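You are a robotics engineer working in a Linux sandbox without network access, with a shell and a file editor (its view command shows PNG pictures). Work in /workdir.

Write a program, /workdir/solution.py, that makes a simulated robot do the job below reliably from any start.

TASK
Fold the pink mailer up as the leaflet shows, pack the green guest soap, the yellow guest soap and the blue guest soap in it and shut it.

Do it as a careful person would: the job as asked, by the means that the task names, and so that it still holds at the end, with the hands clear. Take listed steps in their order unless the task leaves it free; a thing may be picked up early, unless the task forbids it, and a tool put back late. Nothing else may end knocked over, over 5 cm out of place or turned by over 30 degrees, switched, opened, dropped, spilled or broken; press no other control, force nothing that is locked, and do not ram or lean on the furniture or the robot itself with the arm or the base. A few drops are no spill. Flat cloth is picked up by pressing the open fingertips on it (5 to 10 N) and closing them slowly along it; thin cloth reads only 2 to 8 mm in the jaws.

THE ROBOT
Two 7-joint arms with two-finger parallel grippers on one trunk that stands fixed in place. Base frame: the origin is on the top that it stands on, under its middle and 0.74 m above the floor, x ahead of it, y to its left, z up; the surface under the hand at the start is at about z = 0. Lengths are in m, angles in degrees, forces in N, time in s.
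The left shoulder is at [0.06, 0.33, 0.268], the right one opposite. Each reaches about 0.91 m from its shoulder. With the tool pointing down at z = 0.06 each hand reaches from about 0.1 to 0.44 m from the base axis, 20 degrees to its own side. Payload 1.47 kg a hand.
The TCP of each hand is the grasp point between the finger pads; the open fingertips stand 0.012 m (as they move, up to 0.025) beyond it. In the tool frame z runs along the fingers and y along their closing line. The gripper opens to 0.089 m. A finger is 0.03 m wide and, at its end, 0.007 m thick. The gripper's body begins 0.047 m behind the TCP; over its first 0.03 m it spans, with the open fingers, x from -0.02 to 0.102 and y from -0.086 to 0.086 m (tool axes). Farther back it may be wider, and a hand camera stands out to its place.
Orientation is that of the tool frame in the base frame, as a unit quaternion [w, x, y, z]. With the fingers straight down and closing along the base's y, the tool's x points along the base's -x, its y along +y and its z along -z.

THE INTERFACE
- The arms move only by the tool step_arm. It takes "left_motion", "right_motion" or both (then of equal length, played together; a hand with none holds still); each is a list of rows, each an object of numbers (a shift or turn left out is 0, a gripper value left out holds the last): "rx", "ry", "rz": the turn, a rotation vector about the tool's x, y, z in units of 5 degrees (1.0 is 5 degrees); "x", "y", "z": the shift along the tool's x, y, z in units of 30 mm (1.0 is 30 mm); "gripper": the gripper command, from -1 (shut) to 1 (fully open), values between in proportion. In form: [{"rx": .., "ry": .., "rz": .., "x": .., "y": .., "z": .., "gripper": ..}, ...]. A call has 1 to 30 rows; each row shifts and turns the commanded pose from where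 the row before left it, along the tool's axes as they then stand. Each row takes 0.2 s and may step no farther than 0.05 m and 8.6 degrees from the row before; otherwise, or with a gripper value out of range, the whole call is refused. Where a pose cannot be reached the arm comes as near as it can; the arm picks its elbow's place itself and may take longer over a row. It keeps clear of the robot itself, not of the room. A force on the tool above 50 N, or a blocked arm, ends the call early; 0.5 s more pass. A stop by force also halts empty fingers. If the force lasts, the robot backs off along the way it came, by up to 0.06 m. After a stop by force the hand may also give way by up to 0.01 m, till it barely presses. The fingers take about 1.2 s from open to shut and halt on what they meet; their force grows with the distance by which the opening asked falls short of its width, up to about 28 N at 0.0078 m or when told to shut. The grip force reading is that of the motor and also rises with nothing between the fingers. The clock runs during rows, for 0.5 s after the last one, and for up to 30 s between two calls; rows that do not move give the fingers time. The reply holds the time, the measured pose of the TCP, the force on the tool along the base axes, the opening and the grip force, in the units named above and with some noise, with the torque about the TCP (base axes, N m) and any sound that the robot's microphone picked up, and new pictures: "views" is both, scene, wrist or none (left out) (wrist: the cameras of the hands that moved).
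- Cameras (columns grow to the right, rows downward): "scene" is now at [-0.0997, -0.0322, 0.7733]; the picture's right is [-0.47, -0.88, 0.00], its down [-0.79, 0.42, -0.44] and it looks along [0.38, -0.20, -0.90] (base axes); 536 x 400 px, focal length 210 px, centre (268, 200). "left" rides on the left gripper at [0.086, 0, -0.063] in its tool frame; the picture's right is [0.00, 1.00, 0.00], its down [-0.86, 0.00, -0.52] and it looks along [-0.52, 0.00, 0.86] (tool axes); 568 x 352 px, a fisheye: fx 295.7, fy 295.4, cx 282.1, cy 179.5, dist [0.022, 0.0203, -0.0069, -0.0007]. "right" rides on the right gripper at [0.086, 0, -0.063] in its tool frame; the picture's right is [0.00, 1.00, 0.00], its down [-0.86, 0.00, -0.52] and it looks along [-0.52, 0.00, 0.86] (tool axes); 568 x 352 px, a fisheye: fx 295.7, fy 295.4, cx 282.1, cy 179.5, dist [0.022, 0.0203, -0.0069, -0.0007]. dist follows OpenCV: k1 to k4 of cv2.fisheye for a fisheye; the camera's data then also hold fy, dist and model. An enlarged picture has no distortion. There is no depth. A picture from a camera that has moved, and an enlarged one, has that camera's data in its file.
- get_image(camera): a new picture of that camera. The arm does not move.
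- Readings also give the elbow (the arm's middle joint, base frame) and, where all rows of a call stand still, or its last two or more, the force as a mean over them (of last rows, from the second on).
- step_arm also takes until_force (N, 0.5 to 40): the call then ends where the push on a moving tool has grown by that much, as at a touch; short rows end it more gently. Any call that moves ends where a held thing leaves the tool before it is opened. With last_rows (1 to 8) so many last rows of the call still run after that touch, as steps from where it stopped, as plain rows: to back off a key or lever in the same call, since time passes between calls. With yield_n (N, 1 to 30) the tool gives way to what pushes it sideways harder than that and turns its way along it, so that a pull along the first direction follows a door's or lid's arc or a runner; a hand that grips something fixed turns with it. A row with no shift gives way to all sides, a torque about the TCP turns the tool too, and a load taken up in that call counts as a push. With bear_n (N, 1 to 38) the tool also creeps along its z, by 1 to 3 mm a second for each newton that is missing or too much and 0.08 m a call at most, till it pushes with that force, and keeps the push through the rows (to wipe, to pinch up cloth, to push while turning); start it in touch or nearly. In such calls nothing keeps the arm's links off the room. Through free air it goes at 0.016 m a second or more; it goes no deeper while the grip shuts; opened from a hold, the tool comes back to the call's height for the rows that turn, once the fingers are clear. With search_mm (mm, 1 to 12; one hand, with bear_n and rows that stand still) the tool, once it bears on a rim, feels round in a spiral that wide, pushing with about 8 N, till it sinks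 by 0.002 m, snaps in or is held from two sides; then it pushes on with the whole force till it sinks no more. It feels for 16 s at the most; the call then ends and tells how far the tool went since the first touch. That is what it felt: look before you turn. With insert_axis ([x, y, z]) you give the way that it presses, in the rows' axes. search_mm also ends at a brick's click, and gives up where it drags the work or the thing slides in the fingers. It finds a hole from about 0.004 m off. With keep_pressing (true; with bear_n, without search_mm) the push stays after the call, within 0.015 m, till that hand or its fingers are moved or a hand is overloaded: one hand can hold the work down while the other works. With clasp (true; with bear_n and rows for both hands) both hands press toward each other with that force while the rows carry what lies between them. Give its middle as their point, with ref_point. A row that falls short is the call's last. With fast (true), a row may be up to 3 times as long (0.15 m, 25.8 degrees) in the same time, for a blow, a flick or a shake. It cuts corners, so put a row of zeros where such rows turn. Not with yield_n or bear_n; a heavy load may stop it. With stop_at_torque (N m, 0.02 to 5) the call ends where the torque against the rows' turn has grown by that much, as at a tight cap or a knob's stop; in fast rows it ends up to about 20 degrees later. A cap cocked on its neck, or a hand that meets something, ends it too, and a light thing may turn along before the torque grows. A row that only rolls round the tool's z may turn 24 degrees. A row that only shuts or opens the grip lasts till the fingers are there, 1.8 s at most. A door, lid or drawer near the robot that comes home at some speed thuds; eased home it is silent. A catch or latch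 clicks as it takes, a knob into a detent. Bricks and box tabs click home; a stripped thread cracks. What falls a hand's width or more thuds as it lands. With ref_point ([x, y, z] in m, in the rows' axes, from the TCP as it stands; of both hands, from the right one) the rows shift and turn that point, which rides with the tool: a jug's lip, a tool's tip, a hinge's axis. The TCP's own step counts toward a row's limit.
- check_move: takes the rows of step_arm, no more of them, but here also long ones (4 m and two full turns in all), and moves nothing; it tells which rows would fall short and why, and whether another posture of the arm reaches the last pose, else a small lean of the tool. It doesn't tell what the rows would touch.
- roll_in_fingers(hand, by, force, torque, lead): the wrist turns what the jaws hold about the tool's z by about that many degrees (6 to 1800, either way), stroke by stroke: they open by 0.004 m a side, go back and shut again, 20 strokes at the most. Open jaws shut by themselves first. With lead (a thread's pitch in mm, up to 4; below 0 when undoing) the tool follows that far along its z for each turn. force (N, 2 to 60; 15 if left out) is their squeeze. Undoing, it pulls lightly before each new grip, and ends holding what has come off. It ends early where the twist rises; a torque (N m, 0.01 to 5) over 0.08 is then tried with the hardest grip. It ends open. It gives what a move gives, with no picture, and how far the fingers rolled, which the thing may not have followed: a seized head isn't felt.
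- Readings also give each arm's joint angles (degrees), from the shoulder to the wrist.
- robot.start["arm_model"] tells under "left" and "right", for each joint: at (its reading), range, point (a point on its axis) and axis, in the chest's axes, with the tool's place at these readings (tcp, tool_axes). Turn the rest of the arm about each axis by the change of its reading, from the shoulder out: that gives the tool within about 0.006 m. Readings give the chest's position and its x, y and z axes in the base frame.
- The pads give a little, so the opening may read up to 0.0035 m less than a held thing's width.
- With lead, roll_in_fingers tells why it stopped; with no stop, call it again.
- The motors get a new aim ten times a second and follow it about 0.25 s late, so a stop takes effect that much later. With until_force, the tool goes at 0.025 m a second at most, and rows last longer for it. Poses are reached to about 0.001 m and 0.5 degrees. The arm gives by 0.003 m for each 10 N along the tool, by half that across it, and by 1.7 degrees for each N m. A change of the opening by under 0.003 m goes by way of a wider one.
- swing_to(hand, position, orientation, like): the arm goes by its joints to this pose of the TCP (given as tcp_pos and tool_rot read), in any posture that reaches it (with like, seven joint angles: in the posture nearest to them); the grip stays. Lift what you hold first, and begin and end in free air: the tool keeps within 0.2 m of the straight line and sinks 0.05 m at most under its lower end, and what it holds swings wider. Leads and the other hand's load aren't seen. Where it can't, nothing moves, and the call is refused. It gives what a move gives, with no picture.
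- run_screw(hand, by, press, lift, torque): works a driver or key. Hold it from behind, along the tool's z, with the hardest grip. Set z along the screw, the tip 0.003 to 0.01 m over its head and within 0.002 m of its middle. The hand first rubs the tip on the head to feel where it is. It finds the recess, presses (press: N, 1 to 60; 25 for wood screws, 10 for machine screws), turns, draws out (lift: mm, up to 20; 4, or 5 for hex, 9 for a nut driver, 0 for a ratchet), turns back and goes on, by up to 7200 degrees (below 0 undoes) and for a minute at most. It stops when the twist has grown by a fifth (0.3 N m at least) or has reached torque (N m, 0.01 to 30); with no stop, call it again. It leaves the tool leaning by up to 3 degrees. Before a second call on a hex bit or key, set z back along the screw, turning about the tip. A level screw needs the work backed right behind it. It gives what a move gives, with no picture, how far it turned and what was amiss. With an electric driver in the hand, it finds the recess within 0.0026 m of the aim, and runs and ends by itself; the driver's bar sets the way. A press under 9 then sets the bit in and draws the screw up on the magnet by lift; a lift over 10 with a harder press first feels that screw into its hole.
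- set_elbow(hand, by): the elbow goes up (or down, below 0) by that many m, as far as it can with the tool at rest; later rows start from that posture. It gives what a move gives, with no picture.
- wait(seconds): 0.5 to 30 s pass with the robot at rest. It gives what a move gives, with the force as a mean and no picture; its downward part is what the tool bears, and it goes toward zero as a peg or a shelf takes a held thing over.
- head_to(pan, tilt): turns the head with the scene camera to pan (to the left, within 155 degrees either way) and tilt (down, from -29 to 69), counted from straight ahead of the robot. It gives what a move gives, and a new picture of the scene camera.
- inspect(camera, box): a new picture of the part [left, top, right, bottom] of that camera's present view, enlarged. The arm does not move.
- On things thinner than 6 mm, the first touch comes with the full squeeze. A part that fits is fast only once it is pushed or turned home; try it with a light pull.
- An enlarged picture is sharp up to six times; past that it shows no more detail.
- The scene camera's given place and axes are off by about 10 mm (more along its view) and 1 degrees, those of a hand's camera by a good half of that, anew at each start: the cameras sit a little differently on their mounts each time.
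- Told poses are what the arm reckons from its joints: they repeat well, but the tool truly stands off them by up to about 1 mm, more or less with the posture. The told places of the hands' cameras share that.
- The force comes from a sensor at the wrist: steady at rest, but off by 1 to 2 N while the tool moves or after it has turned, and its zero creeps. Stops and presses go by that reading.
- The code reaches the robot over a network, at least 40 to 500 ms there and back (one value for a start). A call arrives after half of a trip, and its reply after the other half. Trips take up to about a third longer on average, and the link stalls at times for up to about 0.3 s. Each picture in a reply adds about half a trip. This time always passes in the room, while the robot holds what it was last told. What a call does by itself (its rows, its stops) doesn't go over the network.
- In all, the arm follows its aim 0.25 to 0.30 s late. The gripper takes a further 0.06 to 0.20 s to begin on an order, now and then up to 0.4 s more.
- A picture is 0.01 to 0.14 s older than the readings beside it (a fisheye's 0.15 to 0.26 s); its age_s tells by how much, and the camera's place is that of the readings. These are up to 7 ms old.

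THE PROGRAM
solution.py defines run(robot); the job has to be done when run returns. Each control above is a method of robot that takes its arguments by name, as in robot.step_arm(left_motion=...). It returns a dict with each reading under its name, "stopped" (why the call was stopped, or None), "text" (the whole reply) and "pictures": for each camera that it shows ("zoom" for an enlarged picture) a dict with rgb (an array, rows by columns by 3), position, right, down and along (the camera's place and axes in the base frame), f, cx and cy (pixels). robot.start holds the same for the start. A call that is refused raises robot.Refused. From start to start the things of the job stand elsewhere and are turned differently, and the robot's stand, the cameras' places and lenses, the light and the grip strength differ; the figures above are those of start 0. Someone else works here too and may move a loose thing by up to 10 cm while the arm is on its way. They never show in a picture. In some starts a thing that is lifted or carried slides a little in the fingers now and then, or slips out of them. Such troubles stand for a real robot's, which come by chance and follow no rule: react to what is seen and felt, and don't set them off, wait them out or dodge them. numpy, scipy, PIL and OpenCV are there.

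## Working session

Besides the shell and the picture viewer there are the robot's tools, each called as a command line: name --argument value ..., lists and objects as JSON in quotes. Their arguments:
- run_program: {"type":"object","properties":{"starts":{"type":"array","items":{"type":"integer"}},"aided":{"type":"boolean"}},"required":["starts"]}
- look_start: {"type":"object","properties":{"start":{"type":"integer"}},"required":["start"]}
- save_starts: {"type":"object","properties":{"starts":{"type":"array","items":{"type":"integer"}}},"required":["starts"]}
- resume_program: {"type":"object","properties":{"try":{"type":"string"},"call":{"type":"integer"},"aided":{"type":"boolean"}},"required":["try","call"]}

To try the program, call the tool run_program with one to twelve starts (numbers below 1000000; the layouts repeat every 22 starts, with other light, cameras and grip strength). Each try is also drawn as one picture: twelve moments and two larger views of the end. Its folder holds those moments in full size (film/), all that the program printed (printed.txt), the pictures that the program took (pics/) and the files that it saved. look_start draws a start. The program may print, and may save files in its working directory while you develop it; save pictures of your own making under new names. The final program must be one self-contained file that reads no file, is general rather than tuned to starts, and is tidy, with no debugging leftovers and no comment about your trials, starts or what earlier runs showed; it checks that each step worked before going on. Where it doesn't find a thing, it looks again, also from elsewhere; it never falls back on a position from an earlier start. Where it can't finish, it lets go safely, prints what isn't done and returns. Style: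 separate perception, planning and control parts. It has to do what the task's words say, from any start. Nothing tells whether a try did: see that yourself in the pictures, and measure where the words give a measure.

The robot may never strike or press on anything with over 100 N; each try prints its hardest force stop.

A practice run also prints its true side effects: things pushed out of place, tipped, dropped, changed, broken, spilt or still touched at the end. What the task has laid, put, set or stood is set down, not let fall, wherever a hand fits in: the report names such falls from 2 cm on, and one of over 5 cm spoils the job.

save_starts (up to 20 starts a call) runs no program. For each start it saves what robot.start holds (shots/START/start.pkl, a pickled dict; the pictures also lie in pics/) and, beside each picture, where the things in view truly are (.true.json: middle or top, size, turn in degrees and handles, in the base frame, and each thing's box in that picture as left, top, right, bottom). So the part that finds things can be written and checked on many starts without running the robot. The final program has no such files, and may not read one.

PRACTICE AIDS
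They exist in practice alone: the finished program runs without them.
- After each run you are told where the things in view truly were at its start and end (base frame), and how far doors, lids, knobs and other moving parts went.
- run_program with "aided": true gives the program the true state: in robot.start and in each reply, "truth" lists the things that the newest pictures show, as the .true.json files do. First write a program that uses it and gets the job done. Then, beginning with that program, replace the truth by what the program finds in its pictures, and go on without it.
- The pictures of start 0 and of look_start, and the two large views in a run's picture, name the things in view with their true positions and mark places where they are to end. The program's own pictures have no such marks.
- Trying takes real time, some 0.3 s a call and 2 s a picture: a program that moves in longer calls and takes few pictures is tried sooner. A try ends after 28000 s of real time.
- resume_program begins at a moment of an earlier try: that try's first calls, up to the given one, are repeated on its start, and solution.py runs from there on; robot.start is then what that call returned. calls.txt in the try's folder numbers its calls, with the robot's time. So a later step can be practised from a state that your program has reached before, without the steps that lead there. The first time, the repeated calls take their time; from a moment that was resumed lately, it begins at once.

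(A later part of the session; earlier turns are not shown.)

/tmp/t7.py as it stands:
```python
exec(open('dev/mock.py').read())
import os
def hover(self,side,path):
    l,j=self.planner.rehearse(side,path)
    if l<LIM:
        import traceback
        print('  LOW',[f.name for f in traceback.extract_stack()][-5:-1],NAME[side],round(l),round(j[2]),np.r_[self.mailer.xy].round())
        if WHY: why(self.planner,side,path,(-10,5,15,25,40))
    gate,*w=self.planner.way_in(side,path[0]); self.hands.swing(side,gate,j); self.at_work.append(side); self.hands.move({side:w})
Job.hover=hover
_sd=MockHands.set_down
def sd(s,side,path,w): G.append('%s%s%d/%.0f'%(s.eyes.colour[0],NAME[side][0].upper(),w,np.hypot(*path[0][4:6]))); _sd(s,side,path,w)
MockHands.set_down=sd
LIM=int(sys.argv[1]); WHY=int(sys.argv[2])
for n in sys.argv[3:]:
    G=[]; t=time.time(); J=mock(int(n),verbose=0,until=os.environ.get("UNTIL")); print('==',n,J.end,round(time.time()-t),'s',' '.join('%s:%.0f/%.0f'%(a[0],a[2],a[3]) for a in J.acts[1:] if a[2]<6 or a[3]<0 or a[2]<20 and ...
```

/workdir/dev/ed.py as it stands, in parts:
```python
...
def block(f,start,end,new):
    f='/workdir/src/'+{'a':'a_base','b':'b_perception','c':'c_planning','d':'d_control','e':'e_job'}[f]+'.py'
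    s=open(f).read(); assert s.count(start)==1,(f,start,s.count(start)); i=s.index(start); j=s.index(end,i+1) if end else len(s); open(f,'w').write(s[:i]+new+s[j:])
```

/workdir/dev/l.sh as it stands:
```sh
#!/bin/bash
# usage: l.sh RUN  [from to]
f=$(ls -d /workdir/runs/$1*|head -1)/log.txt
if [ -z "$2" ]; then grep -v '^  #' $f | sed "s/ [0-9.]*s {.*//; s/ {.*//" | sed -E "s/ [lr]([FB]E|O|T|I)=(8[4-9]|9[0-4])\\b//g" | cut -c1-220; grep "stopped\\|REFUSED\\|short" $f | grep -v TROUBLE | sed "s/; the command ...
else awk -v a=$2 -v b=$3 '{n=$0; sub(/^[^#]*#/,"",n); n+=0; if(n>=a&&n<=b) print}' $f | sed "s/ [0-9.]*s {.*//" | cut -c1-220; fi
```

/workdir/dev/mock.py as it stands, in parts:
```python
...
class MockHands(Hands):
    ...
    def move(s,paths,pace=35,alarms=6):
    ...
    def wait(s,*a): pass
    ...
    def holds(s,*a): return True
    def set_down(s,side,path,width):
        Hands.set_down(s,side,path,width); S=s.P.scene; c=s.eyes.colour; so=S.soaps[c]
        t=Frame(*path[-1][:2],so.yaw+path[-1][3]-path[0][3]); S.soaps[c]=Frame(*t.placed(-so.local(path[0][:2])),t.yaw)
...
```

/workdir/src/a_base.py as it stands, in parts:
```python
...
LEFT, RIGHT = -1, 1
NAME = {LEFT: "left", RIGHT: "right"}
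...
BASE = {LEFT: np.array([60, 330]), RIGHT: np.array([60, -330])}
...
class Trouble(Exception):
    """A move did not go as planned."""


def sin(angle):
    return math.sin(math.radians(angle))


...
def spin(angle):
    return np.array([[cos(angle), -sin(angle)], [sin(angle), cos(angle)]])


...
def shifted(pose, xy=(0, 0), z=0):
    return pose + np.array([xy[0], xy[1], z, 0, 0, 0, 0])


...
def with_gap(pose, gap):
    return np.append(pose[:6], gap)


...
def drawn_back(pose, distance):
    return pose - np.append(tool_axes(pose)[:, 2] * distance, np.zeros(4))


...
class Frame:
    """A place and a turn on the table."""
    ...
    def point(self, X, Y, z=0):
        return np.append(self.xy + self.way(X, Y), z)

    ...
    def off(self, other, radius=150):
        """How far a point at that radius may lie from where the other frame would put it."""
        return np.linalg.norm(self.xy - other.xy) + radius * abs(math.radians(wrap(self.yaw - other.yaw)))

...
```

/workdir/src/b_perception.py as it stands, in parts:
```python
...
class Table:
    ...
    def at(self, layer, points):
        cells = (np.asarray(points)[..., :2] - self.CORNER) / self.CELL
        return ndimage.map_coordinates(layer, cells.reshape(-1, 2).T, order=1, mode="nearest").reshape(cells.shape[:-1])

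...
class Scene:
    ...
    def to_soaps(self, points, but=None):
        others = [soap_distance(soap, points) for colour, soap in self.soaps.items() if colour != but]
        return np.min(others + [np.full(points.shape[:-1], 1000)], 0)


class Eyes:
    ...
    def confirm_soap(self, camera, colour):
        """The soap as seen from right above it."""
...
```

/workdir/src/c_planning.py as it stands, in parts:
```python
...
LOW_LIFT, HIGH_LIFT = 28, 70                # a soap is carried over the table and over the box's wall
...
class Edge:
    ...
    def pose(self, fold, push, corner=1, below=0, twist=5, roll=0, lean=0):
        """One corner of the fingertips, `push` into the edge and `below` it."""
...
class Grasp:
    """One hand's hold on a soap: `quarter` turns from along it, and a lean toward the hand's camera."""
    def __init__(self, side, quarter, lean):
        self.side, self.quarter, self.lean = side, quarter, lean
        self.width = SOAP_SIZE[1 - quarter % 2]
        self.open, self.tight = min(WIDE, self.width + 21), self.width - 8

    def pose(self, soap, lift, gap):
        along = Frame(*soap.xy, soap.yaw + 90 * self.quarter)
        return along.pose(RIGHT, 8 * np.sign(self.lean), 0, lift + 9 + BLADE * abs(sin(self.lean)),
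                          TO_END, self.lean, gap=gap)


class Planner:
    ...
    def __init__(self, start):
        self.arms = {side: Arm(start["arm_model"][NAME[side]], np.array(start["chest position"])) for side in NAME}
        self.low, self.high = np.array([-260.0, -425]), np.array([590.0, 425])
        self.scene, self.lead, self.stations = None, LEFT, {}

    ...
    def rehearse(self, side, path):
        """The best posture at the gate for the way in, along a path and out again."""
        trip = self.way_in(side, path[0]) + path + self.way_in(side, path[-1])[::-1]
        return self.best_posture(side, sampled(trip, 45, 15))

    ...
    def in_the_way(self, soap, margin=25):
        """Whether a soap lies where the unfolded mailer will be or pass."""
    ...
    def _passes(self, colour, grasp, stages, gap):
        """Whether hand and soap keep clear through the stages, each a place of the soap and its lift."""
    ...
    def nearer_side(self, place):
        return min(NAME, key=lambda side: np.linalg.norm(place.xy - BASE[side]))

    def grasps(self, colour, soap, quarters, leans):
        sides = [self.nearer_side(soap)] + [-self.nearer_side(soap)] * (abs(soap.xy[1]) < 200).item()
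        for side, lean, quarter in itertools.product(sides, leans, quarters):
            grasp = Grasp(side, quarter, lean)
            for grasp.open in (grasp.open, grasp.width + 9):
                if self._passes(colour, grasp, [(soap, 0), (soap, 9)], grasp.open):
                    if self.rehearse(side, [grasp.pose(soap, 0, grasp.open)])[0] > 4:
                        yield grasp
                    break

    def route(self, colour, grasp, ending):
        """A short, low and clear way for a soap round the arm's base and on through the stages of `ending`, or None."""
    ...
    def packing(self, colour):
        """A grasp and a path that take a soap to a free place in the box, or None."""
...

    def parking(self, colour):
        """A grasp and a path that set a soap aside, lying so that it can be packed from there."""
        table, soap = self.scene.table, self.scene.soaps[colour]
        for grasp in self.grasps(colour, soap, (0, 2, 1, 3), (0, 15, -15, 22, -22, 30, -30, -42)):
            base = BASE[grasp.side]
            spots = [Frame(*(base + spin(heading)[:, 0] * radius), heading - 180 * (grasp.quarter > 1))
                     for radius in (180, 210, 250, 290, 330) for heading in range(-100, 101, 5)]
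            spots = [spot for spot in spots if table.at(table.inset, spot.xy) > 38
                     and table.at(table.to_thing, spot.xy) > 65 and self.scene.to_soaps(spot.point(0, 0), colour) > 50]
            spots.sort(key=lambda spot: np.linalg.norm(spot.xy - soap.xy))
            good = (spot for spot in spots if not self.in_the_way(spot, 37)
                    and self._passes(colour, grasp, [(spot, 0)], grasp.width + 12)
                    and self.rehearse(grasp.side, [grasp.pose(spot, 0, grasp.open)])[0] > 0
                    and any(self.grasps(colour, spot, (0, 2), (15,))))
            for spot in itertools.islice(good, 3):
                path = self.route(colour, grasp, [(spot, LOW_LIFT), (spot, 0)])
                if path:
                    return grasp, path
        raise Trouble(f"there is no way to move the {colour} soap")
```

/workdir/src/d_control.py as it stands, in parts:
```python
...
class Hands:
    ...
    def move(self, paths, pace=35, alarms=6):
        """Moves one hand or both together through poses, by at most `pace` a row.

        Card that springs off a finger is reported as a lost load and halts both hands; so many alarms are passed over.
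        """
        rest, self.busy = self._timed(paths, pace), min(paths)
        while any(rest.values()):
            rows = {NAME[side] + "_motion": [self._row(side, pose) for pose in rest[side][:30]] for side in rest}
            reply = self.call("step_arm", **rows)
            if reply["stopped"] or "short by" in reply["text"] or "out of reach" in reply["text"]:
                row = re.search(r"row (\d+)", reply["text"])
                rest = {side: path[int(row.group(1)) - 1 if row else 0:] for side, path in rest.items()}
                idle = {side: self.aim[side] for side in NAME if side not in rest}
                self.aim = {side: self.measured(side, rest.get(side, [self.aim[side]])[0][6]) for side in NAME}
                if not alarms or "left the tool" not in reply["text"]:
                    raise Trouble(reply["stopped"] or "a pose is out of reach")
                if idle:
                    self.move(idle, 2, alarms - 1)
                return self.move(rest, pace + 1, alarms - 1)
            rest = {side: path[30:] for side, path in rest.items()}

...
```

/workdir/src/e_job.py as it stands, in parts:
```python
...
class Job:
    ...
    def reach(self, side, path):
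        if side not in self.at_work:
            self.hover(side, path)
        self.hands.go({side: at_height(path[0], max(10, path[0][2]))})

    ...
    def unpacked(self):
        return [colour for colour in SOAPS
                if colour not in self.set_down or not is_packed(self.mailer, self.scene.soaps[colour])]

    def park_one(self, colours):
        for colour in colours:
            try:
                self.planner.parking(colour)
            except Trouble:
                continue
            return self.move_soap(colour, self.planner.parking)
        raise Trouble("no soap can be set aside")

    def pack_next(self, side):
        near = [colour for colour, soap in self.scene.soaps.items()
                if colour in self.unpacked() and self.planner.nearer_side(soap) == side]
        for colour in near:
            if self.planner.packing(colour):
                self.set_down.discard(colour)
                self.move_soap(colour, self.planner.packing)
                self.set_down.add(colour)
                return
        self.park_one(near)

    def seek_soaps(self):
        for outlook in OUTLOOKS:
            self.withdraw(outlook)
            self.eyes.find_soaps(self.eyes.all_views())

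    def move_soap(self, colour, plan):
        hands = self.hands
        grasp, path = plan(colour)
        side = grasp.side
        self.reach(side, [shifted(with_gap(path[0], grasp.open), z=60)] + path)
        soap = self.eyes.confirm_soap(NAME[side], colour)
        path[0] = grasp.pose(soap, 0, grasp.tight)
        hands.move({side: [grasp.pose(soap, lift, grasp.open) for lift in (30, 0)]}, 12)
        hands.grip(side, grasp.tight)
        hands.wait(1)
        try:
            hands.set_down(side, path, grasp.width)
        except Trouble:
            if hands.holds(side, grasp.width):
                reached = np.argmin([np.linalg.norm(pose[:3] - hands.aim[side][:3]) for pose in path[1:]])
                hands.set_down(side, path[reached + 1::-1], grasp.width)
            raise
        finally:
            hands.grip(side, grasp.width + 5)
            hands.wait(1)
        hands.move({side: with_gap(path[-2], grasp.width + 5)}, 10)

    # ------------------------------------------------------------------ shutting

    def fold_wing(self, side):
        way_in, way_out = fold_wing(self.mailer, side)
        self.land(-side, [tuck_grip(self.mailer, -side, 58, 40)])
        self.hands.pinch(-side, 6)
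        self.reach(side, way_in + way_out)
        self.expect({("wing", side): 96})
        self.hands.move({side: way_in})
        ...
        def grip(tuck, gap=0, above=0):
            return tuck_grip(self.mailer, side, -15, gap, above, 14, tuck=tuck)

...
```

View /tmp/m.png

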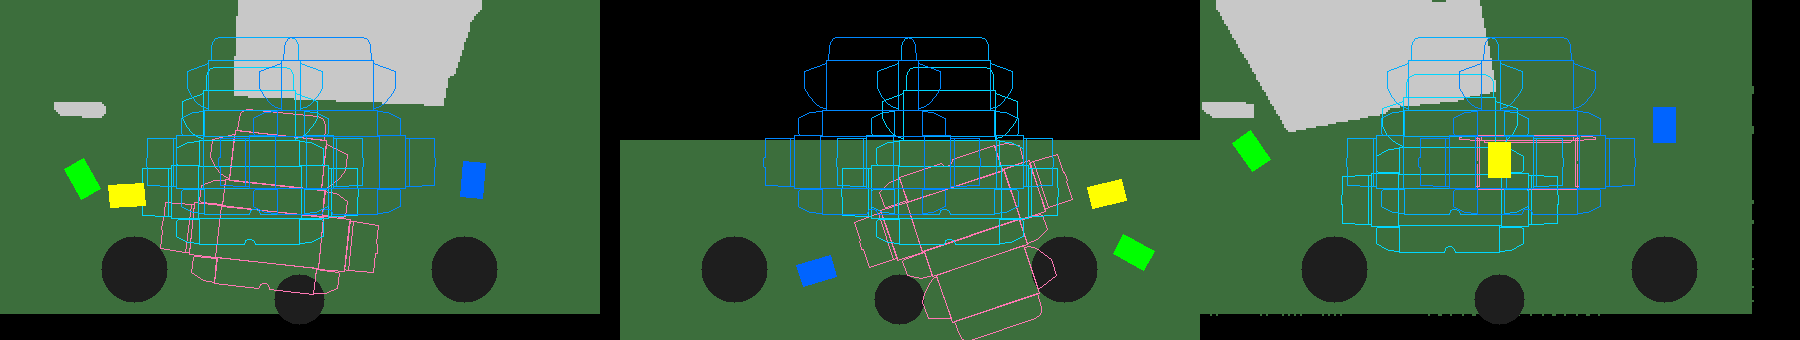

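```bash
cd /workdir && cat > /tmp/e6.py <<'EOF'
import sys; sys.path.insert(0,'dev'); from ed import *
block('c','    def parking(self, colour):',None,'''    def parking_spots(self, colour, grasp):
        """Spots out of the mailer's way where a grasp can leave a soap, and from where it can be packed."""
        scene, table, soap, base = self.scene, self.scene.table, self.scene.soaps[colour], BASE[grasp.side]
        spots = [(Frame(*(base + spin(heading)[:, 0] * radius), heading + twist), twist)
                 for radius in (180, 210, 250, 290, 330, 370) for heading in range(-100, 101, 5)
                 for twist in range(-180, 180, 45 if radius > 240 else 180)]
        spots.sort(key=lambda entry: entry[0].off(soap, 10) + 120 * abs(sin(entry[1])))
        for spot, twist in spots:
            if (table.at(table.inset, spot.xy) > 42 and table.at(table.to_thing, spot.xy) > 65
                    and spot.off(soap, 35) > 30 and scene.to_soaps(spot.point(0, 0), colour) > 50
                    and np.linalg.norm(drawn_back(grasp.pose(spot, 0, 0), 250)[:2] - base) > 235
                    and not self.in_the_way(spot, 37) and self._passes(colour, grasp, [(spot, 0)], grasp.width + 12)
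                    and self.rehearse(grasp.side, [grasp.pose(spot, 0, grasp.open)])[0] > 4
                    and any(self.grasps(colour, spot, (0 if abs(twist) <= 90 else 2,), (15,)))):
                yield spot

    def parking(self, colour):
        """A grasp and a path that set a soap aside, or None."""
        for grasp in self.grasps(colour, self.scene.soaps[colour], (0, 2, 1, 3), (0, 15, -15, 22, -22, 30, -30, -42)):
            for spot in itertools.islice(self.parking_spots(colour, grasp), 0, 15, 3):
                path = self.route(colour, grasp, [(spot, LOW_LIFT), (spot, 0)])
                if path:
                    return grasp, path
        return None
''')
sub('c','''        for side, lean, quarter in itertools.product(sides, leans, quarters):
            grasp = Grasp(side, quarter, lean)
            for''','''        choices = [Grasp(side, quarter, lean) for side, lean, quarter in itertools.product(sides, leans, quarters)]
        for grasp in sorted(choices, key=lambda grasp: self.failures.count((colour, grasp.kind))):
            for''')
sub('c','''        self.side, self.quarter, self.lean = side, quarter, lean
''','''        self.kind = self.side, self.quarter, self.lean = side, quarter, lean
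''')
sub('c','self.scene, self.lead, self.stations = None, LEFT, {}','self.scene, self.lead, self.stations, self.failures = None, LEFT, {}, []')
block('e','    def park_one(self, colours):','    def seek_soaps','''    def park_one(self, colours):
        for colour in colours:
            plan = self.planner.parking(colour)
            if plan:
                return self.move_soap(colour, *plan)
        raise Trouble("no soap can be set aside")

    def pack_next(self, side):
        near = [colour for colour, soap in self.scene.soaps.items()
                if colour in self.unpacked() and self.planner.nearer_side(soap) == side]
        for colour in near:
            plan = self.planner.packing(colour)
            if plan:
                self.set_down.discard(colour)
                self.move_soap(colour, *plan)
                self.set_down.add(colour)
                return
        self.park_one(near)

''')
block('e','    def move_soap(self, colour, plan):','    # ------------------------------------------------------------------ shutting','''    def move_soap(self, colour, grasp, path):
        try:
            self.carry_soap(grasp, [self.grasp_soap(colour, grasp, path), *path[1:]])
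        except Blocked:
            self.planner.failures.append((colour, grasp.kind))
            raise

    def grasp_soap(self, colour, grasp, path):
        hands, side = self.hands, grasp.side
        self.reach(side, [shifted(with_gap(path[0], grasp.open), z=60)] + path)
        soap = self.eyes.confirm_soap(NAME[side], colour)
        hands.move({side: [grasp.pose(soap, lift, grasp.open) for lift in (30, 0)]}, 12)
        hands.grip(side, grasp.tight)
        hands.wait(1)
        return grasp.pose(soap, 0, grasp.tight)

    def carry_soap(self, grasp, path):
        """Sets the soap down at the end of the path, or back at its start if the way turns out to be barred."""
        hands, side = self.hands, grasp.side
        try:
            hands.set_down(side, path, grasp.width)
        except Trouble:
            if hands.holds(side, grasp.width):
                reached = np.argmin([np.linalg.norm(pose[:3] - hands.aim[side][:3]) for pose in path[1:]])
                hands.set_down(side, path[reached + 1::-1], grasp.width)
            raise
        finally:
            hands.grip(side, grasp.width + 5)
            hands.wait(1)
        hands.move({side: with_gap(path[-2], grasp.width + 5)}, 10)

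''')
sub('a','''    """A move did not go as planned."""
''','''    """An action did not go as planned."""


class Blocked(Trouble):
    """An arm could not follow its path."""
''')
sub('d','''                if not alarms or "left the tool" not in reply["text"]:
                    raise Trouble(reply["stopped"] or "a pose is out of reach")
''','''                if "left the tool" not in reply["text"]:
                    raise Blocked(reply["stopped"] or "a pose is out of reach")
                if not alarms:
                    raise Trouble(reply["stopped"])
''')
EOF
python3 /tmp/e6.py; grep -n "def find_soap(" -A32 src/b_perception.py; python3 /tmp/t7.py -5 0 8 21 1 > /tmp/o1 2>&1 & python3 /tmp/t7.py -5 0 14 11 > /tmp/o2 2>&1; wait; cat /tmp/o1 /tmp/o2
```

```text
256:def find_soap(views, colour, spots):
257-    """The soap of that colour near one of the spots, by its two coloured ends and the paper band between them."""
258-    length, width, height = SOAP_SIZE
259-    top = np.array([[(x, y, height) for x in xs for y in np.linspace(-20, 20, 7)]
260-                    for xs in ((-32, -26, -20, -15), (15, 20, 26, 32), (-9, -3, 3, 9))])
261-    rim = outline_marks(np.array([(1, 1), (1, -1), (-1, -1), (-1, 1)]) * [length / 2 + 3, width / 2 + 3])[:, 0]
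262-    around = np.array([[(*mark, z) for mark in rim] for z in (0, height)])
263-    best = (0.45, None)
264-    for view in views:
265-        wrapper = view.wrapper[colour]
266-        either = np.minimum(wrapper + view.paper, 1)
267-
268-        def score(values):
269-            on, off = (view.pixels(Frame(*values).placed(points)) for points in (top, around))
270-            parts = [*lookup(wrapper, on[:2]).mean(1), lookup(view.paper, on[2]).mean()]
271-            return (min(parts) + np.mean(parts) + lookup(either, on).mean()) / 3 - lookup(either, off).min(0).mean() / 2
272-
273-        pixels = view.pixels(np.column_stack([spots, np.full(len(spots), height)]))
274-        blur = 12 * view.focal[0] / view.place[2]
275-        likely = lookup(cv2.GaussianBlur(wrapper, (0, 0), blur) * cv2.GaussianBlur(view.paper, (0, 0), blur), pixels)
276-        for _ in range(4):
277-            if likely.max() < 0.05:
278-                break
279-            spot = spots[likely.argmax()]
280-            likely[np.linalg.norm(spots - spot, axis=1) < 50] = 0
281-            for start in sorted(([*spot, yaw] for yaw in range(0, 180, 15)), key=score)[-4:]:
282-                value, found = climb(score, start, [4, 4, 8], 4)
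283-                if value > best[0]:
284-                    best = value, Frame(*found)
285-    return best[1]
286-
287-
288-class Table:
Traceback (most recent call last):
  File "/tmp/t7.py", line 16, in <module>
    G=[]; t=time.time(); J=mock(int(n),verbose=0,until=os.environ.get("UNTIL")); print('==',n,J.end,round(time.time()-t),'s',' '.join('%s:%.0f/%.0f'%(a[0],a[2],a[3]) for a in J.acts[1:] if a[2]<6 or a[3]<0 or a[2]<20 and a[0] in('clasp','park_one','pack_next')), 'clasps',sum(a[0]=='clasp' for a in J.acts),' '.join(G),'slowest %.0f'%max(a[4] for a in J.acts),flush=True)
                           ~~~~^^^^^^^^^^^^^^^^^^^^^^^^^^^^^^^^^^^^^^^^^^^^^^^^
  File "<string>", line 79, in mock
  File "/workdir/src/e_job.py", line 34, in run
    self.fold_long_walls(lead)
    ~~~~~~~~~~~~~~~~~~~~^^^^^^
  File "/workdir/src/e_job.py", line 43, in fold_long_walls
    self.step("raising the lid", lambda: lid_slope(self.folds) > 33, self.raise_lid, -side, at="flat", tries=4)
    ~~~~~~~~~^^^^^^^^^^^^^^^^^^^^^^^^^^^^^^^^^^^^^^^^^^^^^^^^^^^^^^^^^^^^^^^^^^^^^^^^^^^^^^^^^^^^^^^^^^^^^^^^^^
  File "/workdir/src/e_job.py", line 81, in step
    self.prepare(at)
    ~~~~~~~~~~~~^^^^
  File "/workdir/src/e_job.py", line 94, in prepare
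    self.attempt(self.park_one, stray)
    ~~~~~~~~~~~~^^^^^^^^^^^^^^^^^^^^^^
  File "<string>", line 73, in attempt
  File "/workdir/src/e_job.py", line 104, in attempt
    action(*arguments)
    ~~~~~~^^^^^^^^^^^^
  File "/workdir/src/e_job.py", line 310, in park_one
    plan = self.planner.parking(colour)
  File "/workdir/src/c_planning.py", line 557, in parking
    for grasp in self.grasps(colour, self.scene.soaps[colour], (0, 2, 1, 3), (0, 15, -15, 22, -22, 30, -30, -42)):
                 ~~~~~~~~~~~^^^^^^^^^^^^^^^^^^^^^^^^^^^^^^^^^^^^^^^^^^^^^^^^^^^^^^^^^^^^^^^^^^^^^^^^^^^^^^^^^^^^^
  File "/workdir/src/c_planning.py", line 486, in grasps
    if self.rehearse(side, [grasp.pose(soap, 0, grasp.open)])[0] > 4:
                     ^^^^
NameError: name 'side' is not defined. Did you mean: 'sides'?
Traceback (most recent call last):
  File "/tmp/t7.py", line 16, in <module>
    G=[]; t=time.time(); J=mock(int(n),verbose=0,until=os.environ.get("UNTIL")); print('==',n,J.end,round(time.time()-t),'s',' '.join('%s:%.0f/%.0f'%(a[0],a[2],a[3]) for a in J.acts[1:] if a[2]<6 or a[3]<0 or a[2]<20 and a[0] in('clasp','park_one','pack_next')), 'clasps',sum(a[0]=='clasp' for a in J.acts),' '.join(G),'slowest %.0f'%max(a[4] for a in J.acts),flush=True)
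                           ~~~~^^^^^^^^^^^^^^^^^^^^^^^^^^^^^^^^^^^^^^^^^^^^^^^^
  File "<string>", line 79, in mock
  File "/workdir/src/e_job.py", line 34, in run
    self.fold_long_walls(lead)
    ~~~~~~~~~~~~~~~~~~~~^^^^^^
  File "/workdir/src/e_job.py", line 43, in fold_long_walls
    self.step("raising the lid", lambda: lid_slope(self.folds) > 33, self.raise_lid, -side, at="flat", tries=4)
    ~~~~~~~~~^^^^^^^^^^^^^^^^^^^^^^^^^^^^^^^^^^^^^^^^^^^^^^^^^^^^^^^^^^^^^^^^^^^^^^^^^^^^^^^^^^^^^^^^^^^^^^^^^^
  File "/workdir/src/e_job.py", line 81, in step
    self.prepare(at)
    ~~~~~~~~~~~~^^^^
  File "/workdir/src/e_job.py", line 94, in prepare
    self.attempt(self.park_one, stray)
    ~~~~~~~~~~~~^^^^^^^^^^^^^^^^^^^^^^
  File "<string>", line 73, in attempt
  File "/workdir/src/e_job.py", line 104, in attempt
    action(*arguments)
    ~~~~~~^^^^^^^^^^^^
  File "/workdir/src/e_job.py", line 310, in park_one
    plan = self.planner.parking(colour)
  File "/workdir/src/c_planning.py", line 557, in parking
    for grasp in self.grasps(colour, self.scene.soaps[colour], (0, 2, 1, 3), (0, 15, -15, 22, -22, 30, -30, -42)):
                 ~~~~~~~~~~~^^^^^^^^^^^^^^^^^^^^^^^^^^^^^^^^^^^^^^^^^^^^^^^^^^^^^^^^^^^^^^^^^^^^^^^^^^^^^^^^^^^^^
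  File "/workdir/src/c_planning.py", line 486, in grasps
    if self.rehearse(side, [grasp.pose(soap, 0, grasp.open)])[0] > 4:
                     ^^^^
NameError: name 'side' is not defined. Did you mean: 'sides'?
```

```bash
cd /workdir && python3 - <<'EOF'
import sys; sys.path.insert(0,'dev'); from ed import *
sub('c','if self.rehearse(side, [grasp.pose(soap, 0, grasp.open)])[0] > 4:','if self.rehearse(grasp.side, [grasp.pose(soap, 0, grasp.open)])[0] > 4:')
sub('c','[(soap, 0), (soap, 9)], grasp.open)','[(soap, 0), (soap, 9), (soap, 60)], grasp.open)')
EOF
cat > dev/m.sh <<'EOF'
#!/bin/bash
# mock many layouts on two cores: m.sh LIM N...
cd /workdir; L=$1; shift; printf '%s\n' "$@" | xargs -P2 -n1 sh -c 'python3 /tmp/t7.py '$L' 0 $0 2>&1 | tail -8 | cut -c1-230'
EOF
chmod +x dev/m.sh; cp /tmp/t7.py dev/t7.py; sed -i 's#/tmp/t7.py#dev/t7.py#' dev/m.sh; dev/m.sh -5 8 21 1 14 11 3
```

```text
== 8 done 16 s  clasps 2 gL45/0 yL70/15 bR45/15 gL45/15 yL45/15 bR45/15 slowest 1
park one: no soap can be set aside
== 1 idle park_one 3 s  clasps 0 gL45/0 bR45/15 slowest 1
park one: no soap can be set aside
== 14 idle park_one 1 s  clasps 0  slowest 1
== 21 done 22 s  clasps 2 gL45/15 bR45/0 gL45/15 yL45/15 bR45/15 slowest 9
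park one: no soap can be set aside
== 3 idle park_one 4 s  clasps 0 yR45/22 slowest 4
== 11 done 16 s  clasps 2 gL45/0 yL70/22 bR70/15 bR45/15 gL45/15 yL45/15 slowest 2
```

```bash
cd /workdir && python3 - <<'EOF'
import sys; sys.path.insert(0,'dev'); from ed import *
sub('c','[(soap, 0), (soap, 9), (soap, 60)], grasp.open)','[(soap, 0), (soap, 9)], grasp.open)')
EOF
dev/m.sh -5 1 14 3 7
```

```text
== 1 done 16 s  clasps 2 gL45/0 yL45/30 bR45/15 bR45/15 gL45/15 yL45/15 slowest 3
== 14 done 21 s clasp:115/-4 clasps 4 bL45/22 gR45/15 yR45/15 bL45/15 slowest 5
== 7 done 47 s  clasps 4 bR70/30 gR45/15 yR45/15 bR45/15 slowest 32
== 3 done 99 s  clasps 5 gR45/30 yL45/0 yL45/15 bL45/15 bL45/15 gR45/15 slowest 71
```

```bash
cd /workdir && sed -n '/^def main/,/^RESUME = /p' runs/094_start19/solution.py; grep -i "stop" runs/094_start19/printed.txt | cut -c1-200 | head -12; grep -h "force" runs/088_start19/log.txt runs/088_start5/log.txt | grep -v TROUBLE | cut -c1-230 | head -14
```

```text
def main(J):
    H=J.hands; P=J.planner; R=H.robot; rng=np.random.default_rng(1); out=[]
    for s in NAME: H.rise(s,330)
    J.withdraw(OUTLOOKS[0]); J.withdraw(LOOKOUT); side=LEFT
    base=np.array([300,200,0,-30,0,0,0.]); J.reach(side,[base])
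    for n in range(90):
        gap=(0,5)[n//15%2]; depth=rng.choice([1.2,0.5,2.5]); pace=rng.choice([1.5,3,8]); way=rng.choice([0,90,180,270]); az=rng.choice([-30,60])
        p=base.copy(); p[3]=az; p[6]=gap; stage='touch'
        try:
            H.go({side:at_height(p,8)}); z=H.touch({side:p})[side]; f=H.force(side)[2]; stage='set'; H.move({side:at_height(p,z-depth)}); stage='slide'
            H.move({side:shifted(p,spin(way-30)[:,0]*(10 if pace<8 else 32),z-depth)},pace); stage='ok'
        except Trouble as e: stage+=' '+str(e)[8:17]
        out.append((gap,float(depth),float(pace),int(way),int(az),stage)); print(out[-1],round(z,1),f,H.force(side),file=JLOG)
        H.move({side:[shifted(H.aim[side],z=3),shifted(H.aim[side],z=8)]})
    pickle.dump(out,open('slides.pkl','wb'))
RESUME = RESUME and '/workdir/' + RESUME
  #43 step_ t68 l[159.4,-84.1,3.1] F[0,-3,4] g0.0 r[-148.6,-85.3,-0.5] F[3,-1,-1] g0.0 stopped in row 5 (right hand): the force on the tool passed its limit at 50 N (the readings are from after the stop); the commanded pose is now
  #64 step_ t106 l[166.8,-77.7,3.0] F[1,-2,6] g0.0 r[-139.9,-98.5,-0.3] F[3,-1,-1] g0.0 stopped in row 7 (right hand): the force on the tool passed its limit at 50 N (the readings are from after the stop); the commanded pose is no
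  #85 step_ t143 l[164.2,-80.1,3.1] F[-2,-3,2] g0.0 r[-143.2,-95.6,-0.2] F[2,-1,-1] g0.0 stopped in row 7 (right hand): the force on the tool passed its limit at 50 N (the readings are from after the stop); the commanded pose is n
  #106 step_ t181 l[156.6,-88.0,3.1] F[-3,-3,3] g0.0 r[-157.6,-77.8,-0.4] F[4,-2,0] g0.0 stopped in row 4 (left hand): the force on the tool passed its limit at 50 N (the readings are from after the stop); the commanded pose is no
  #127 step_ t218 l[158.4,-88.5,3.1] F[-4,-3,2] g0.0 r[-159.1,-77.4,-0.3] F[3,-2,-1] g0.0 stopped in row 3 (left hand): the force on the tool passed its limit at 50 N (the readings are from after the stop); the commanded pose is n
  #172 step_ t305 l[-71.1,-115.0,-0.1] F[-5,-1,3] g0.0 r[-53.3,254.8,2.8] F[1,-2,0] g0.0 stopped in row 5 (right hand): the force on the tool passed its limit at 50 N (the readings are from after the stop); the commanded pose is n
  #194 step_ t339 l[-73.2,-113.9,-0.1] F[-5,1,2] g0.0 r[-50.0,255.6,2.8] F[0,-2,0] g0.0 stopped in row 4 (right hand): the force on the tool passed its limit at 50 N (the readings are from after the stop); the commanded pose is no
  #240 step_ t425 l[-94.1,211.7,2.0] F[0,-1,1] g0.0 r[93.5,222.4,-0.3] F[0,-1,0] g0.0 stopped in row 4 (right hand): the force on the tool passed its limit at 50 N (the readings are from after the stop); the commanded pose is now 
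  #90 step_ t162 l[156.9,-78.0,-1.4] F[0,0,0] g0.0 r[-156.3,-88.5,2.9] F[0,-1,1] g0.0 stopped in row 4 (right hand): the force on the tool passed its limit at 50 N (the readings are from after the stop); the commanded pose is now 
```

```bash
cd /workdir && grep "^(" runs/094_start19/joints.txt | grep ", 0, " | grep -E "^\([05], [0-9.]+, [0-9.]+, 0," | cut -c1-120; grep -B3 -A1 "force on" runs/094_start19/log.txt | cut -c1-75 | head -22; tail -5 runs/094_start19/calls.txt | cut -c1-200
```

```text
(0, 0.5, 3.0, 0, -30, 'ok') -0.2 9.1 [ 3.9 -2.5  2.8]
(0, 1.2, 1.5, 0, -30, 'ok') -0.1 8.7 [ 3.2 -1.1  6.6]
(0, 1.2, 8.0, 0, -30, 'slide in row 3 ') 0.0 9.3 [ 4.3 -2.3  1.4]
(0, 0.5, 3.0, 0, 60, 'slide in row 3 ') -0.2 9.7 [ 4.1 -1.8  2.5]
(0, 2.5, 8.0, 0, 60, 'slide in row 3 ') -0.0 9.7 [ 3.5 -0.8  5.1]
(0, 2.5, 1.5, 0, -30, 'slide in row 5 ') -0.2 8.5 [ 4.  -2.3  2.4]
(5, 2.5, 3.0, 0, 60, 'ok') 0.4 8.4 [-1.3  2.2 11.6]
(5, 0.5, 3.0, 0, -30, 'ok') 0.1 8.5 [ 3.3 -1.1  6.1]
(5, 2.5, 8.0, 0, -30, 'slide in row 4 ') 0.2 8.5 [ 3.9 -1.7  4.4]
(5, 1.2, 3.0, 0, -30, 'slide in row 4 ') 0.1 8.2 [ 4.  -2.2  2.1]
(0, 1.2, 1.5, 0, -30, 'slide in row 5 ') -0.2 8.1 [ 1.4 -1.7  9.7]
(0, 0.5, 1.5, 0, -30, 'ok') -0.1 8.3 [ 4.4 -1.9  1.8]
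(0, 0.5, 1.5, 0, -30, 'ok') 0.1 8.0 [ 1.9 -0.8  6.3]
(5, 2.5, 1.5, 0, 60, 'ok') 0.1 7.1 [1.3 1.1 9.6]
(5, 2.5, 1.5, 0, 60, 'ok') 0.2 8.6 [ 0.4  2.5 10.4]
(5, 1.2, 1.5, 0, -30, 'ok') 0.2 7.9 [ 1.8 -0.9  6.5]
  #67 step_ t119 l[300.5,199.6,7.9] F[4,-2,2] g0.0 r[304.5,-240.0,330.0] F[
  #68 step_ t123 l[300.8,199.9,0.0] F[1,-1,9] g0.0 r[304.5,-240.1,330.0] F[
  #69 step_ t124 l[300.8,199.9,0.0] F[3,-2,6] g0.0 r[304.5,-240.1,330.0] F[
  #70 step_ t125 l[308.7,195.0,0.0] F[4,-2,1] g0.0 r[304.6,-240.1,330.0] F[
  #71 step_ t126 l[308.3,195.3,7.7] F[4,-2,2] g0.0 r[304.6,-240.1,329.9] F[
  #72 step_ t129 l[299.6,200.6,7.9] F[4,-2,2] g0.0 r[304.6,-240.1,330.0] F[
  #73 step_ t133 l[300.0,200.4,-0.2] F[1,-1,10] g0.0 r[304.5,-240.1,330.0] 
  #74 step_ t134 l[300.0,200.3,-0.2] F[2,-2,6] g0.0 r[304.5,-240.1,330.0] F
  #75 step_ t135 l[302.2,199.4,0.0] F[4,-2,2] g0.0 r[304.6,-240.1,330.0] F[
  #76 step_ t136 l[302.1,198.9,8.0] F[4,-2,2] g0.0 r[304.6,-240.1,329.9] F[
  #77 step_ t137 l[299.6,199.7,7.6] F[4,-2,2] g0.0 r[304.6,-240.1,330.0] F[
  #78 step_ t141 l[299.9,199.8,-0.0] F[1,-1,10] g0.0 r[304.5,-240.1,330.0] 
  #79 step_ t142 l[299.9,199.8,-0.0] F[1,-1,10] g0.0 r[304.5,-240.1,330.0] 
  #80 step_ t143 l[306.9,196.4,-0.0] F[4,-1,5] g0.0 r[304.6,-240.1,330.0] F
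  #81 step_ t144 l[306.9,196.6,7.8] F[4,-2,2] g0.0 r[304.6,-240.1,329.9] F[
--
  #193 step_ t363 l[300.2,199.4,7.2] F[4,-2,2] g0.0 r[304.6,-240.1,329.9] F
  #194 step_ t366 l[300.2,199.5,-0.2] F[2,-1,8] g0.0 r[304.5,-240.1,330.0] 
  #195 step_ t367 l[300.2,199.5,-0.2] F[0,0,12] g0.0 r[304.5,-240.1,330.0] 
  #196 step_ t369 l[303.1,197.5,0.1] F[4,-2,2] g0.0 r[304.6,-240.1,329.9] F
  #197 step_ t370 l[303.2,197.5,8.0] F[4,-2,1] g0.0 r[304.6,-240.1,329.9] F
--
484 879.5 s step_arm
485 880.4 s step_arm
486 881.9 s step_arm
487 883.0 s step_arm
488 885.8 s head_to
```

```bash
cd /workdir && dev/l.sh 088_start5 | tail -32 | cut -c1-170 | head -24; ls runs/088_start5/*confirm*.pkl | tail -5
```

```text
    ~~~~~~~~~~^^^^^^^^^^^^
  File "solution.py", line 1466, in rise
    self.move({side: [shifted(self.aim[side], z=z) for z in (4, 8, 14)] + [at_height(self.aim[side], height)]})
    ~~~~~~~~~^^^^^^^^^^^^^^^^^^^^^^^^^^^^^^^^^^^^^^^^^^^^^^^^^^^^^^^^^^^^^^^^^^^^^^^^^^^^^^^^^^^^^^^^^^^^^^^^^^
  File "solution.py", line 1394, in move
    raise Trouble(reply["stopped"] or "a pose is out of reach")
<run_path>.Trouble: a pose is out of reach

During handling of the above exception, another exception occurred:

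Traceback (most recent call last):
  File "solution.py", line 1998, in run
    try: _run(robot)
         ~~~~^^^^^^^
  File "solution.py", line 1893, in run
    job.hands.let_go()
    ~~~~~~~~~~~~~~~~^^
  File "solution.py", line 1471, in let_go
    self.rise(side)
    ~~~~~~~~~^^^^^^
  File "solution.py", line 1466, in rise
    self.move({side: [shifted(self.aim[side], z=z) for z in (4, 8, 14)] + [at_height(self.aim[side], height)]})
    ~~~~~~~~~^^^^^^^^^^^^^^^^^^^^^^^^^^^^^^^^^^^^^^^^^^^^^^^^^^^^^^^^^^^^^^^^^^^^^^^^^^^^^^^^^^^^^^^^^^^^^^^^^^
  File "solution.py", line 1394, in move
runs/088_start5/0330_confirm.pkl
runs/088_start5/0348_confirm.pkl
runs/088_start5/0376_confirm.pkl
runs/088_start5/0389_confirm.pkl
runs/088_start5/0408_confirm.pkl
```

```bash
cd /workdir && grep "^ACT\|^LOOK\|^TRUE\|^TROUBLE" runs/088_start5/log.txt | sed 's/ [0-9.]*s {.*//; s/ {.*//' | cut -c1-150 | tail -22; dev/l.sh 088_start5 376 390 | cut -c1-190
```

```text
TRUE      (235,-13,-90.0) B=65 L=8
ACT #267 lift_front [1]
LOOK #297 (235,-11,-90.4) F=25 B=67 L=9
TRUE      (235,-10,-90.5) F=25 B=67 L=8
ACT #297 fold_front [1]
LOOK #325 (232,-10,-89.7) F=90 B=66 L=10 lFE=-11 rFE=-12
TRUE      (232,-9,-89.7) F=90 B=66 L=8 lFE=-11 rFE=-13
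ACT #325 carry [[235.0, -55.0]]
LOOK #344 (237,-55,-90.0) F=90 B=68 L=8 lFE=-12 rFE=-13
TRUE      (237,-54,-90.0) F=90 B=68 L=8 lFE=-12 rFE=-13
ACT #344 fold_back [1]
LOOK #371 (239,-54,-89.2) F=89 B=90 L=6 lFE=-12 lBE=-13 rFE=-13 rBE=-14
TRUE      (238,-53,-89.2) F=89 B=90 L=8 lFE=-12 lBE=-14 rFE=-12 rBE=-14
ACT #371 fold_ears [-1]
TROUBLE the mailer is no longer where it was [('fold_ears', 1734), ('hold_for_side', 1688), ('hold_down', 1677), ('land', 1608), ('f', 1956), ('confir
LOOK #384 (274,-52,-85.4) F=90 B=74 L=27 lFE=-12 lBE=-13 rFE=-13 rBE=-14
TRUE      (273,-52,-85.4) F=90 B=74 L=41 lFE=-12 lBE=-11 rFE=-12 rBE=-13
ACT #384 carry [[235.0, -55.0]]
LOOK #403 (235,-55,-89.6) F=90 B=67 L=37 lFE=-12 lBE=-12 rFE=-13 rBE=-14
TRUE      (235,-55,-89.7) F=90 B=67 L=37 lFE=-12 lBE=-11 rFE=-12 rBE=-13
ACT #403 fold_ears [-1]
TROUBLE a pose is out of reach [('fold_ears', 1737), ('move', 1394)]
  #377 step_ t810 l[-292.7,70.8,329.9] F[0,0,0] g0.0 r[75.9,-20.3,249.8] F[0,0,-1] g88.8 
  #378 step_ t813 l[-292.7,70.7,329.9] F[0,0,0] g0.0 r[229.0,94.2,249.8] F[0,0,-1] g88.8 
  #379 step_ t814 l[-292.7,70.7,329.8] F[0,0,0] g0.0 r[229.6,93.5,250.7] F[1,0,-1] g47.2 
  #380 swing t818 l[-292.7,70.7,329.9] F[0,0,0] g0.0 r[187.6,63.3,330.3] F[0,0,-1] g0.0 
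LOOK #384 (274,-52,-85.4) F=90 B=74 L=27 lFE=-12 lBE=-13 rFE=-13 rBE=-14
ACT #384 carry [[235.0, -55.0]]
  #385 step_ t822 l[-288.9,54.6,329.9] F[0,0,0] g0.0 r[190.0,15.8,330.2] F[0,0,-1] g36.0 
  #386 swing t823 l[-289.0,54.5,329.9] F[0,0,0] g0.0 r[233.4,43.3,249.8] F[0,0,-1] g36.0 
  #387 step_ t826 l[-289.0,54.5,329.9] F[0,0,-1] g0.0 r[0.2,37.6,249.7] F[0,0,-1] g36.0 
  #388 step_ t827 l[-289.0,54.5,329.8] F[0,0,-1] g0.0 r[0.6,37.7,249.8] F[0,0,-1] g36.0 
  #390 step_ t828 l[-289.0,54.5,329.9] F[0,1,0] g0.0 r[0.5,38.4,204.2] F[0,0,0] g36.0 
```

```bash
cd /workdir; ls; wc -l src/*.py; cat dev/b.sh; cat dev/s.sh; cat dev/m.sh
```

```text
__pycache__
dev
keep
mont.py
pics
runs
shots
solution.py
src
start0
  319 src/a_base.py
  438 src/b_perception.py
  562 src/c_planning.py
  175 src/d_control.py
  430 src/e_job.py
 1924 total
#!/bin/bash
# usage: dev/b.sh "TRUTH=1; RESUME='runs/..../0123_look.pkl'; STOP=('fold_ears',1)"
cd /workdir; cat src/*.py > solution.py
echo "
TRUTH=0; FROM=None; RESUME=None; STOP=None; MOST=200
$1
RESUME = RESUME and '/workdir/' + RESUME" >> solution.py
cat dev/shim.py >> solution.py
python3 -c "import ast;ast.parse(open('solution.py').read())"
#!/bin/bash
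# one-line summary per start of a run
for d in /workdir/runs/$1*; do echo "== $(basename $d)"; grep '^ACT\|^TROUBLE' $d/log.txt | awk '/^ACT/{if($3==p)n++; else{if(p)printf "%s%s ",p,(n>1?"x"n:""); p=$3;n=1}} /^TROUBLE/{s=$0; sub(/ \[\(.*/,"",s); printf "<%s: %s> ",p,substr(s,9,70)} END{print p (n>1?"x"n:"")}' | sed 's/ carry / /g; s/fold_/f_/g'; grep '^  #' $d/log.txt | grep -v 'left the tool' | sed -E 's/^  (#[0-9]+).* g[0-9.]+ /\1 /' | awk 'NF>1' | grep -v 'heard: click$' | cut -c1-110 | head -${2:-6}; done
#!/bin/bash
# mock many layouts on two cores: m.sh LIM N...
cd /workdir; L=$1; shift; printf '%s\n' "$@" | xargs -P2 -n1 sh -c 'python3 dev/t7.py '$L' 0 $0 2>&1 | tail -8 | cut -c1-230'
```

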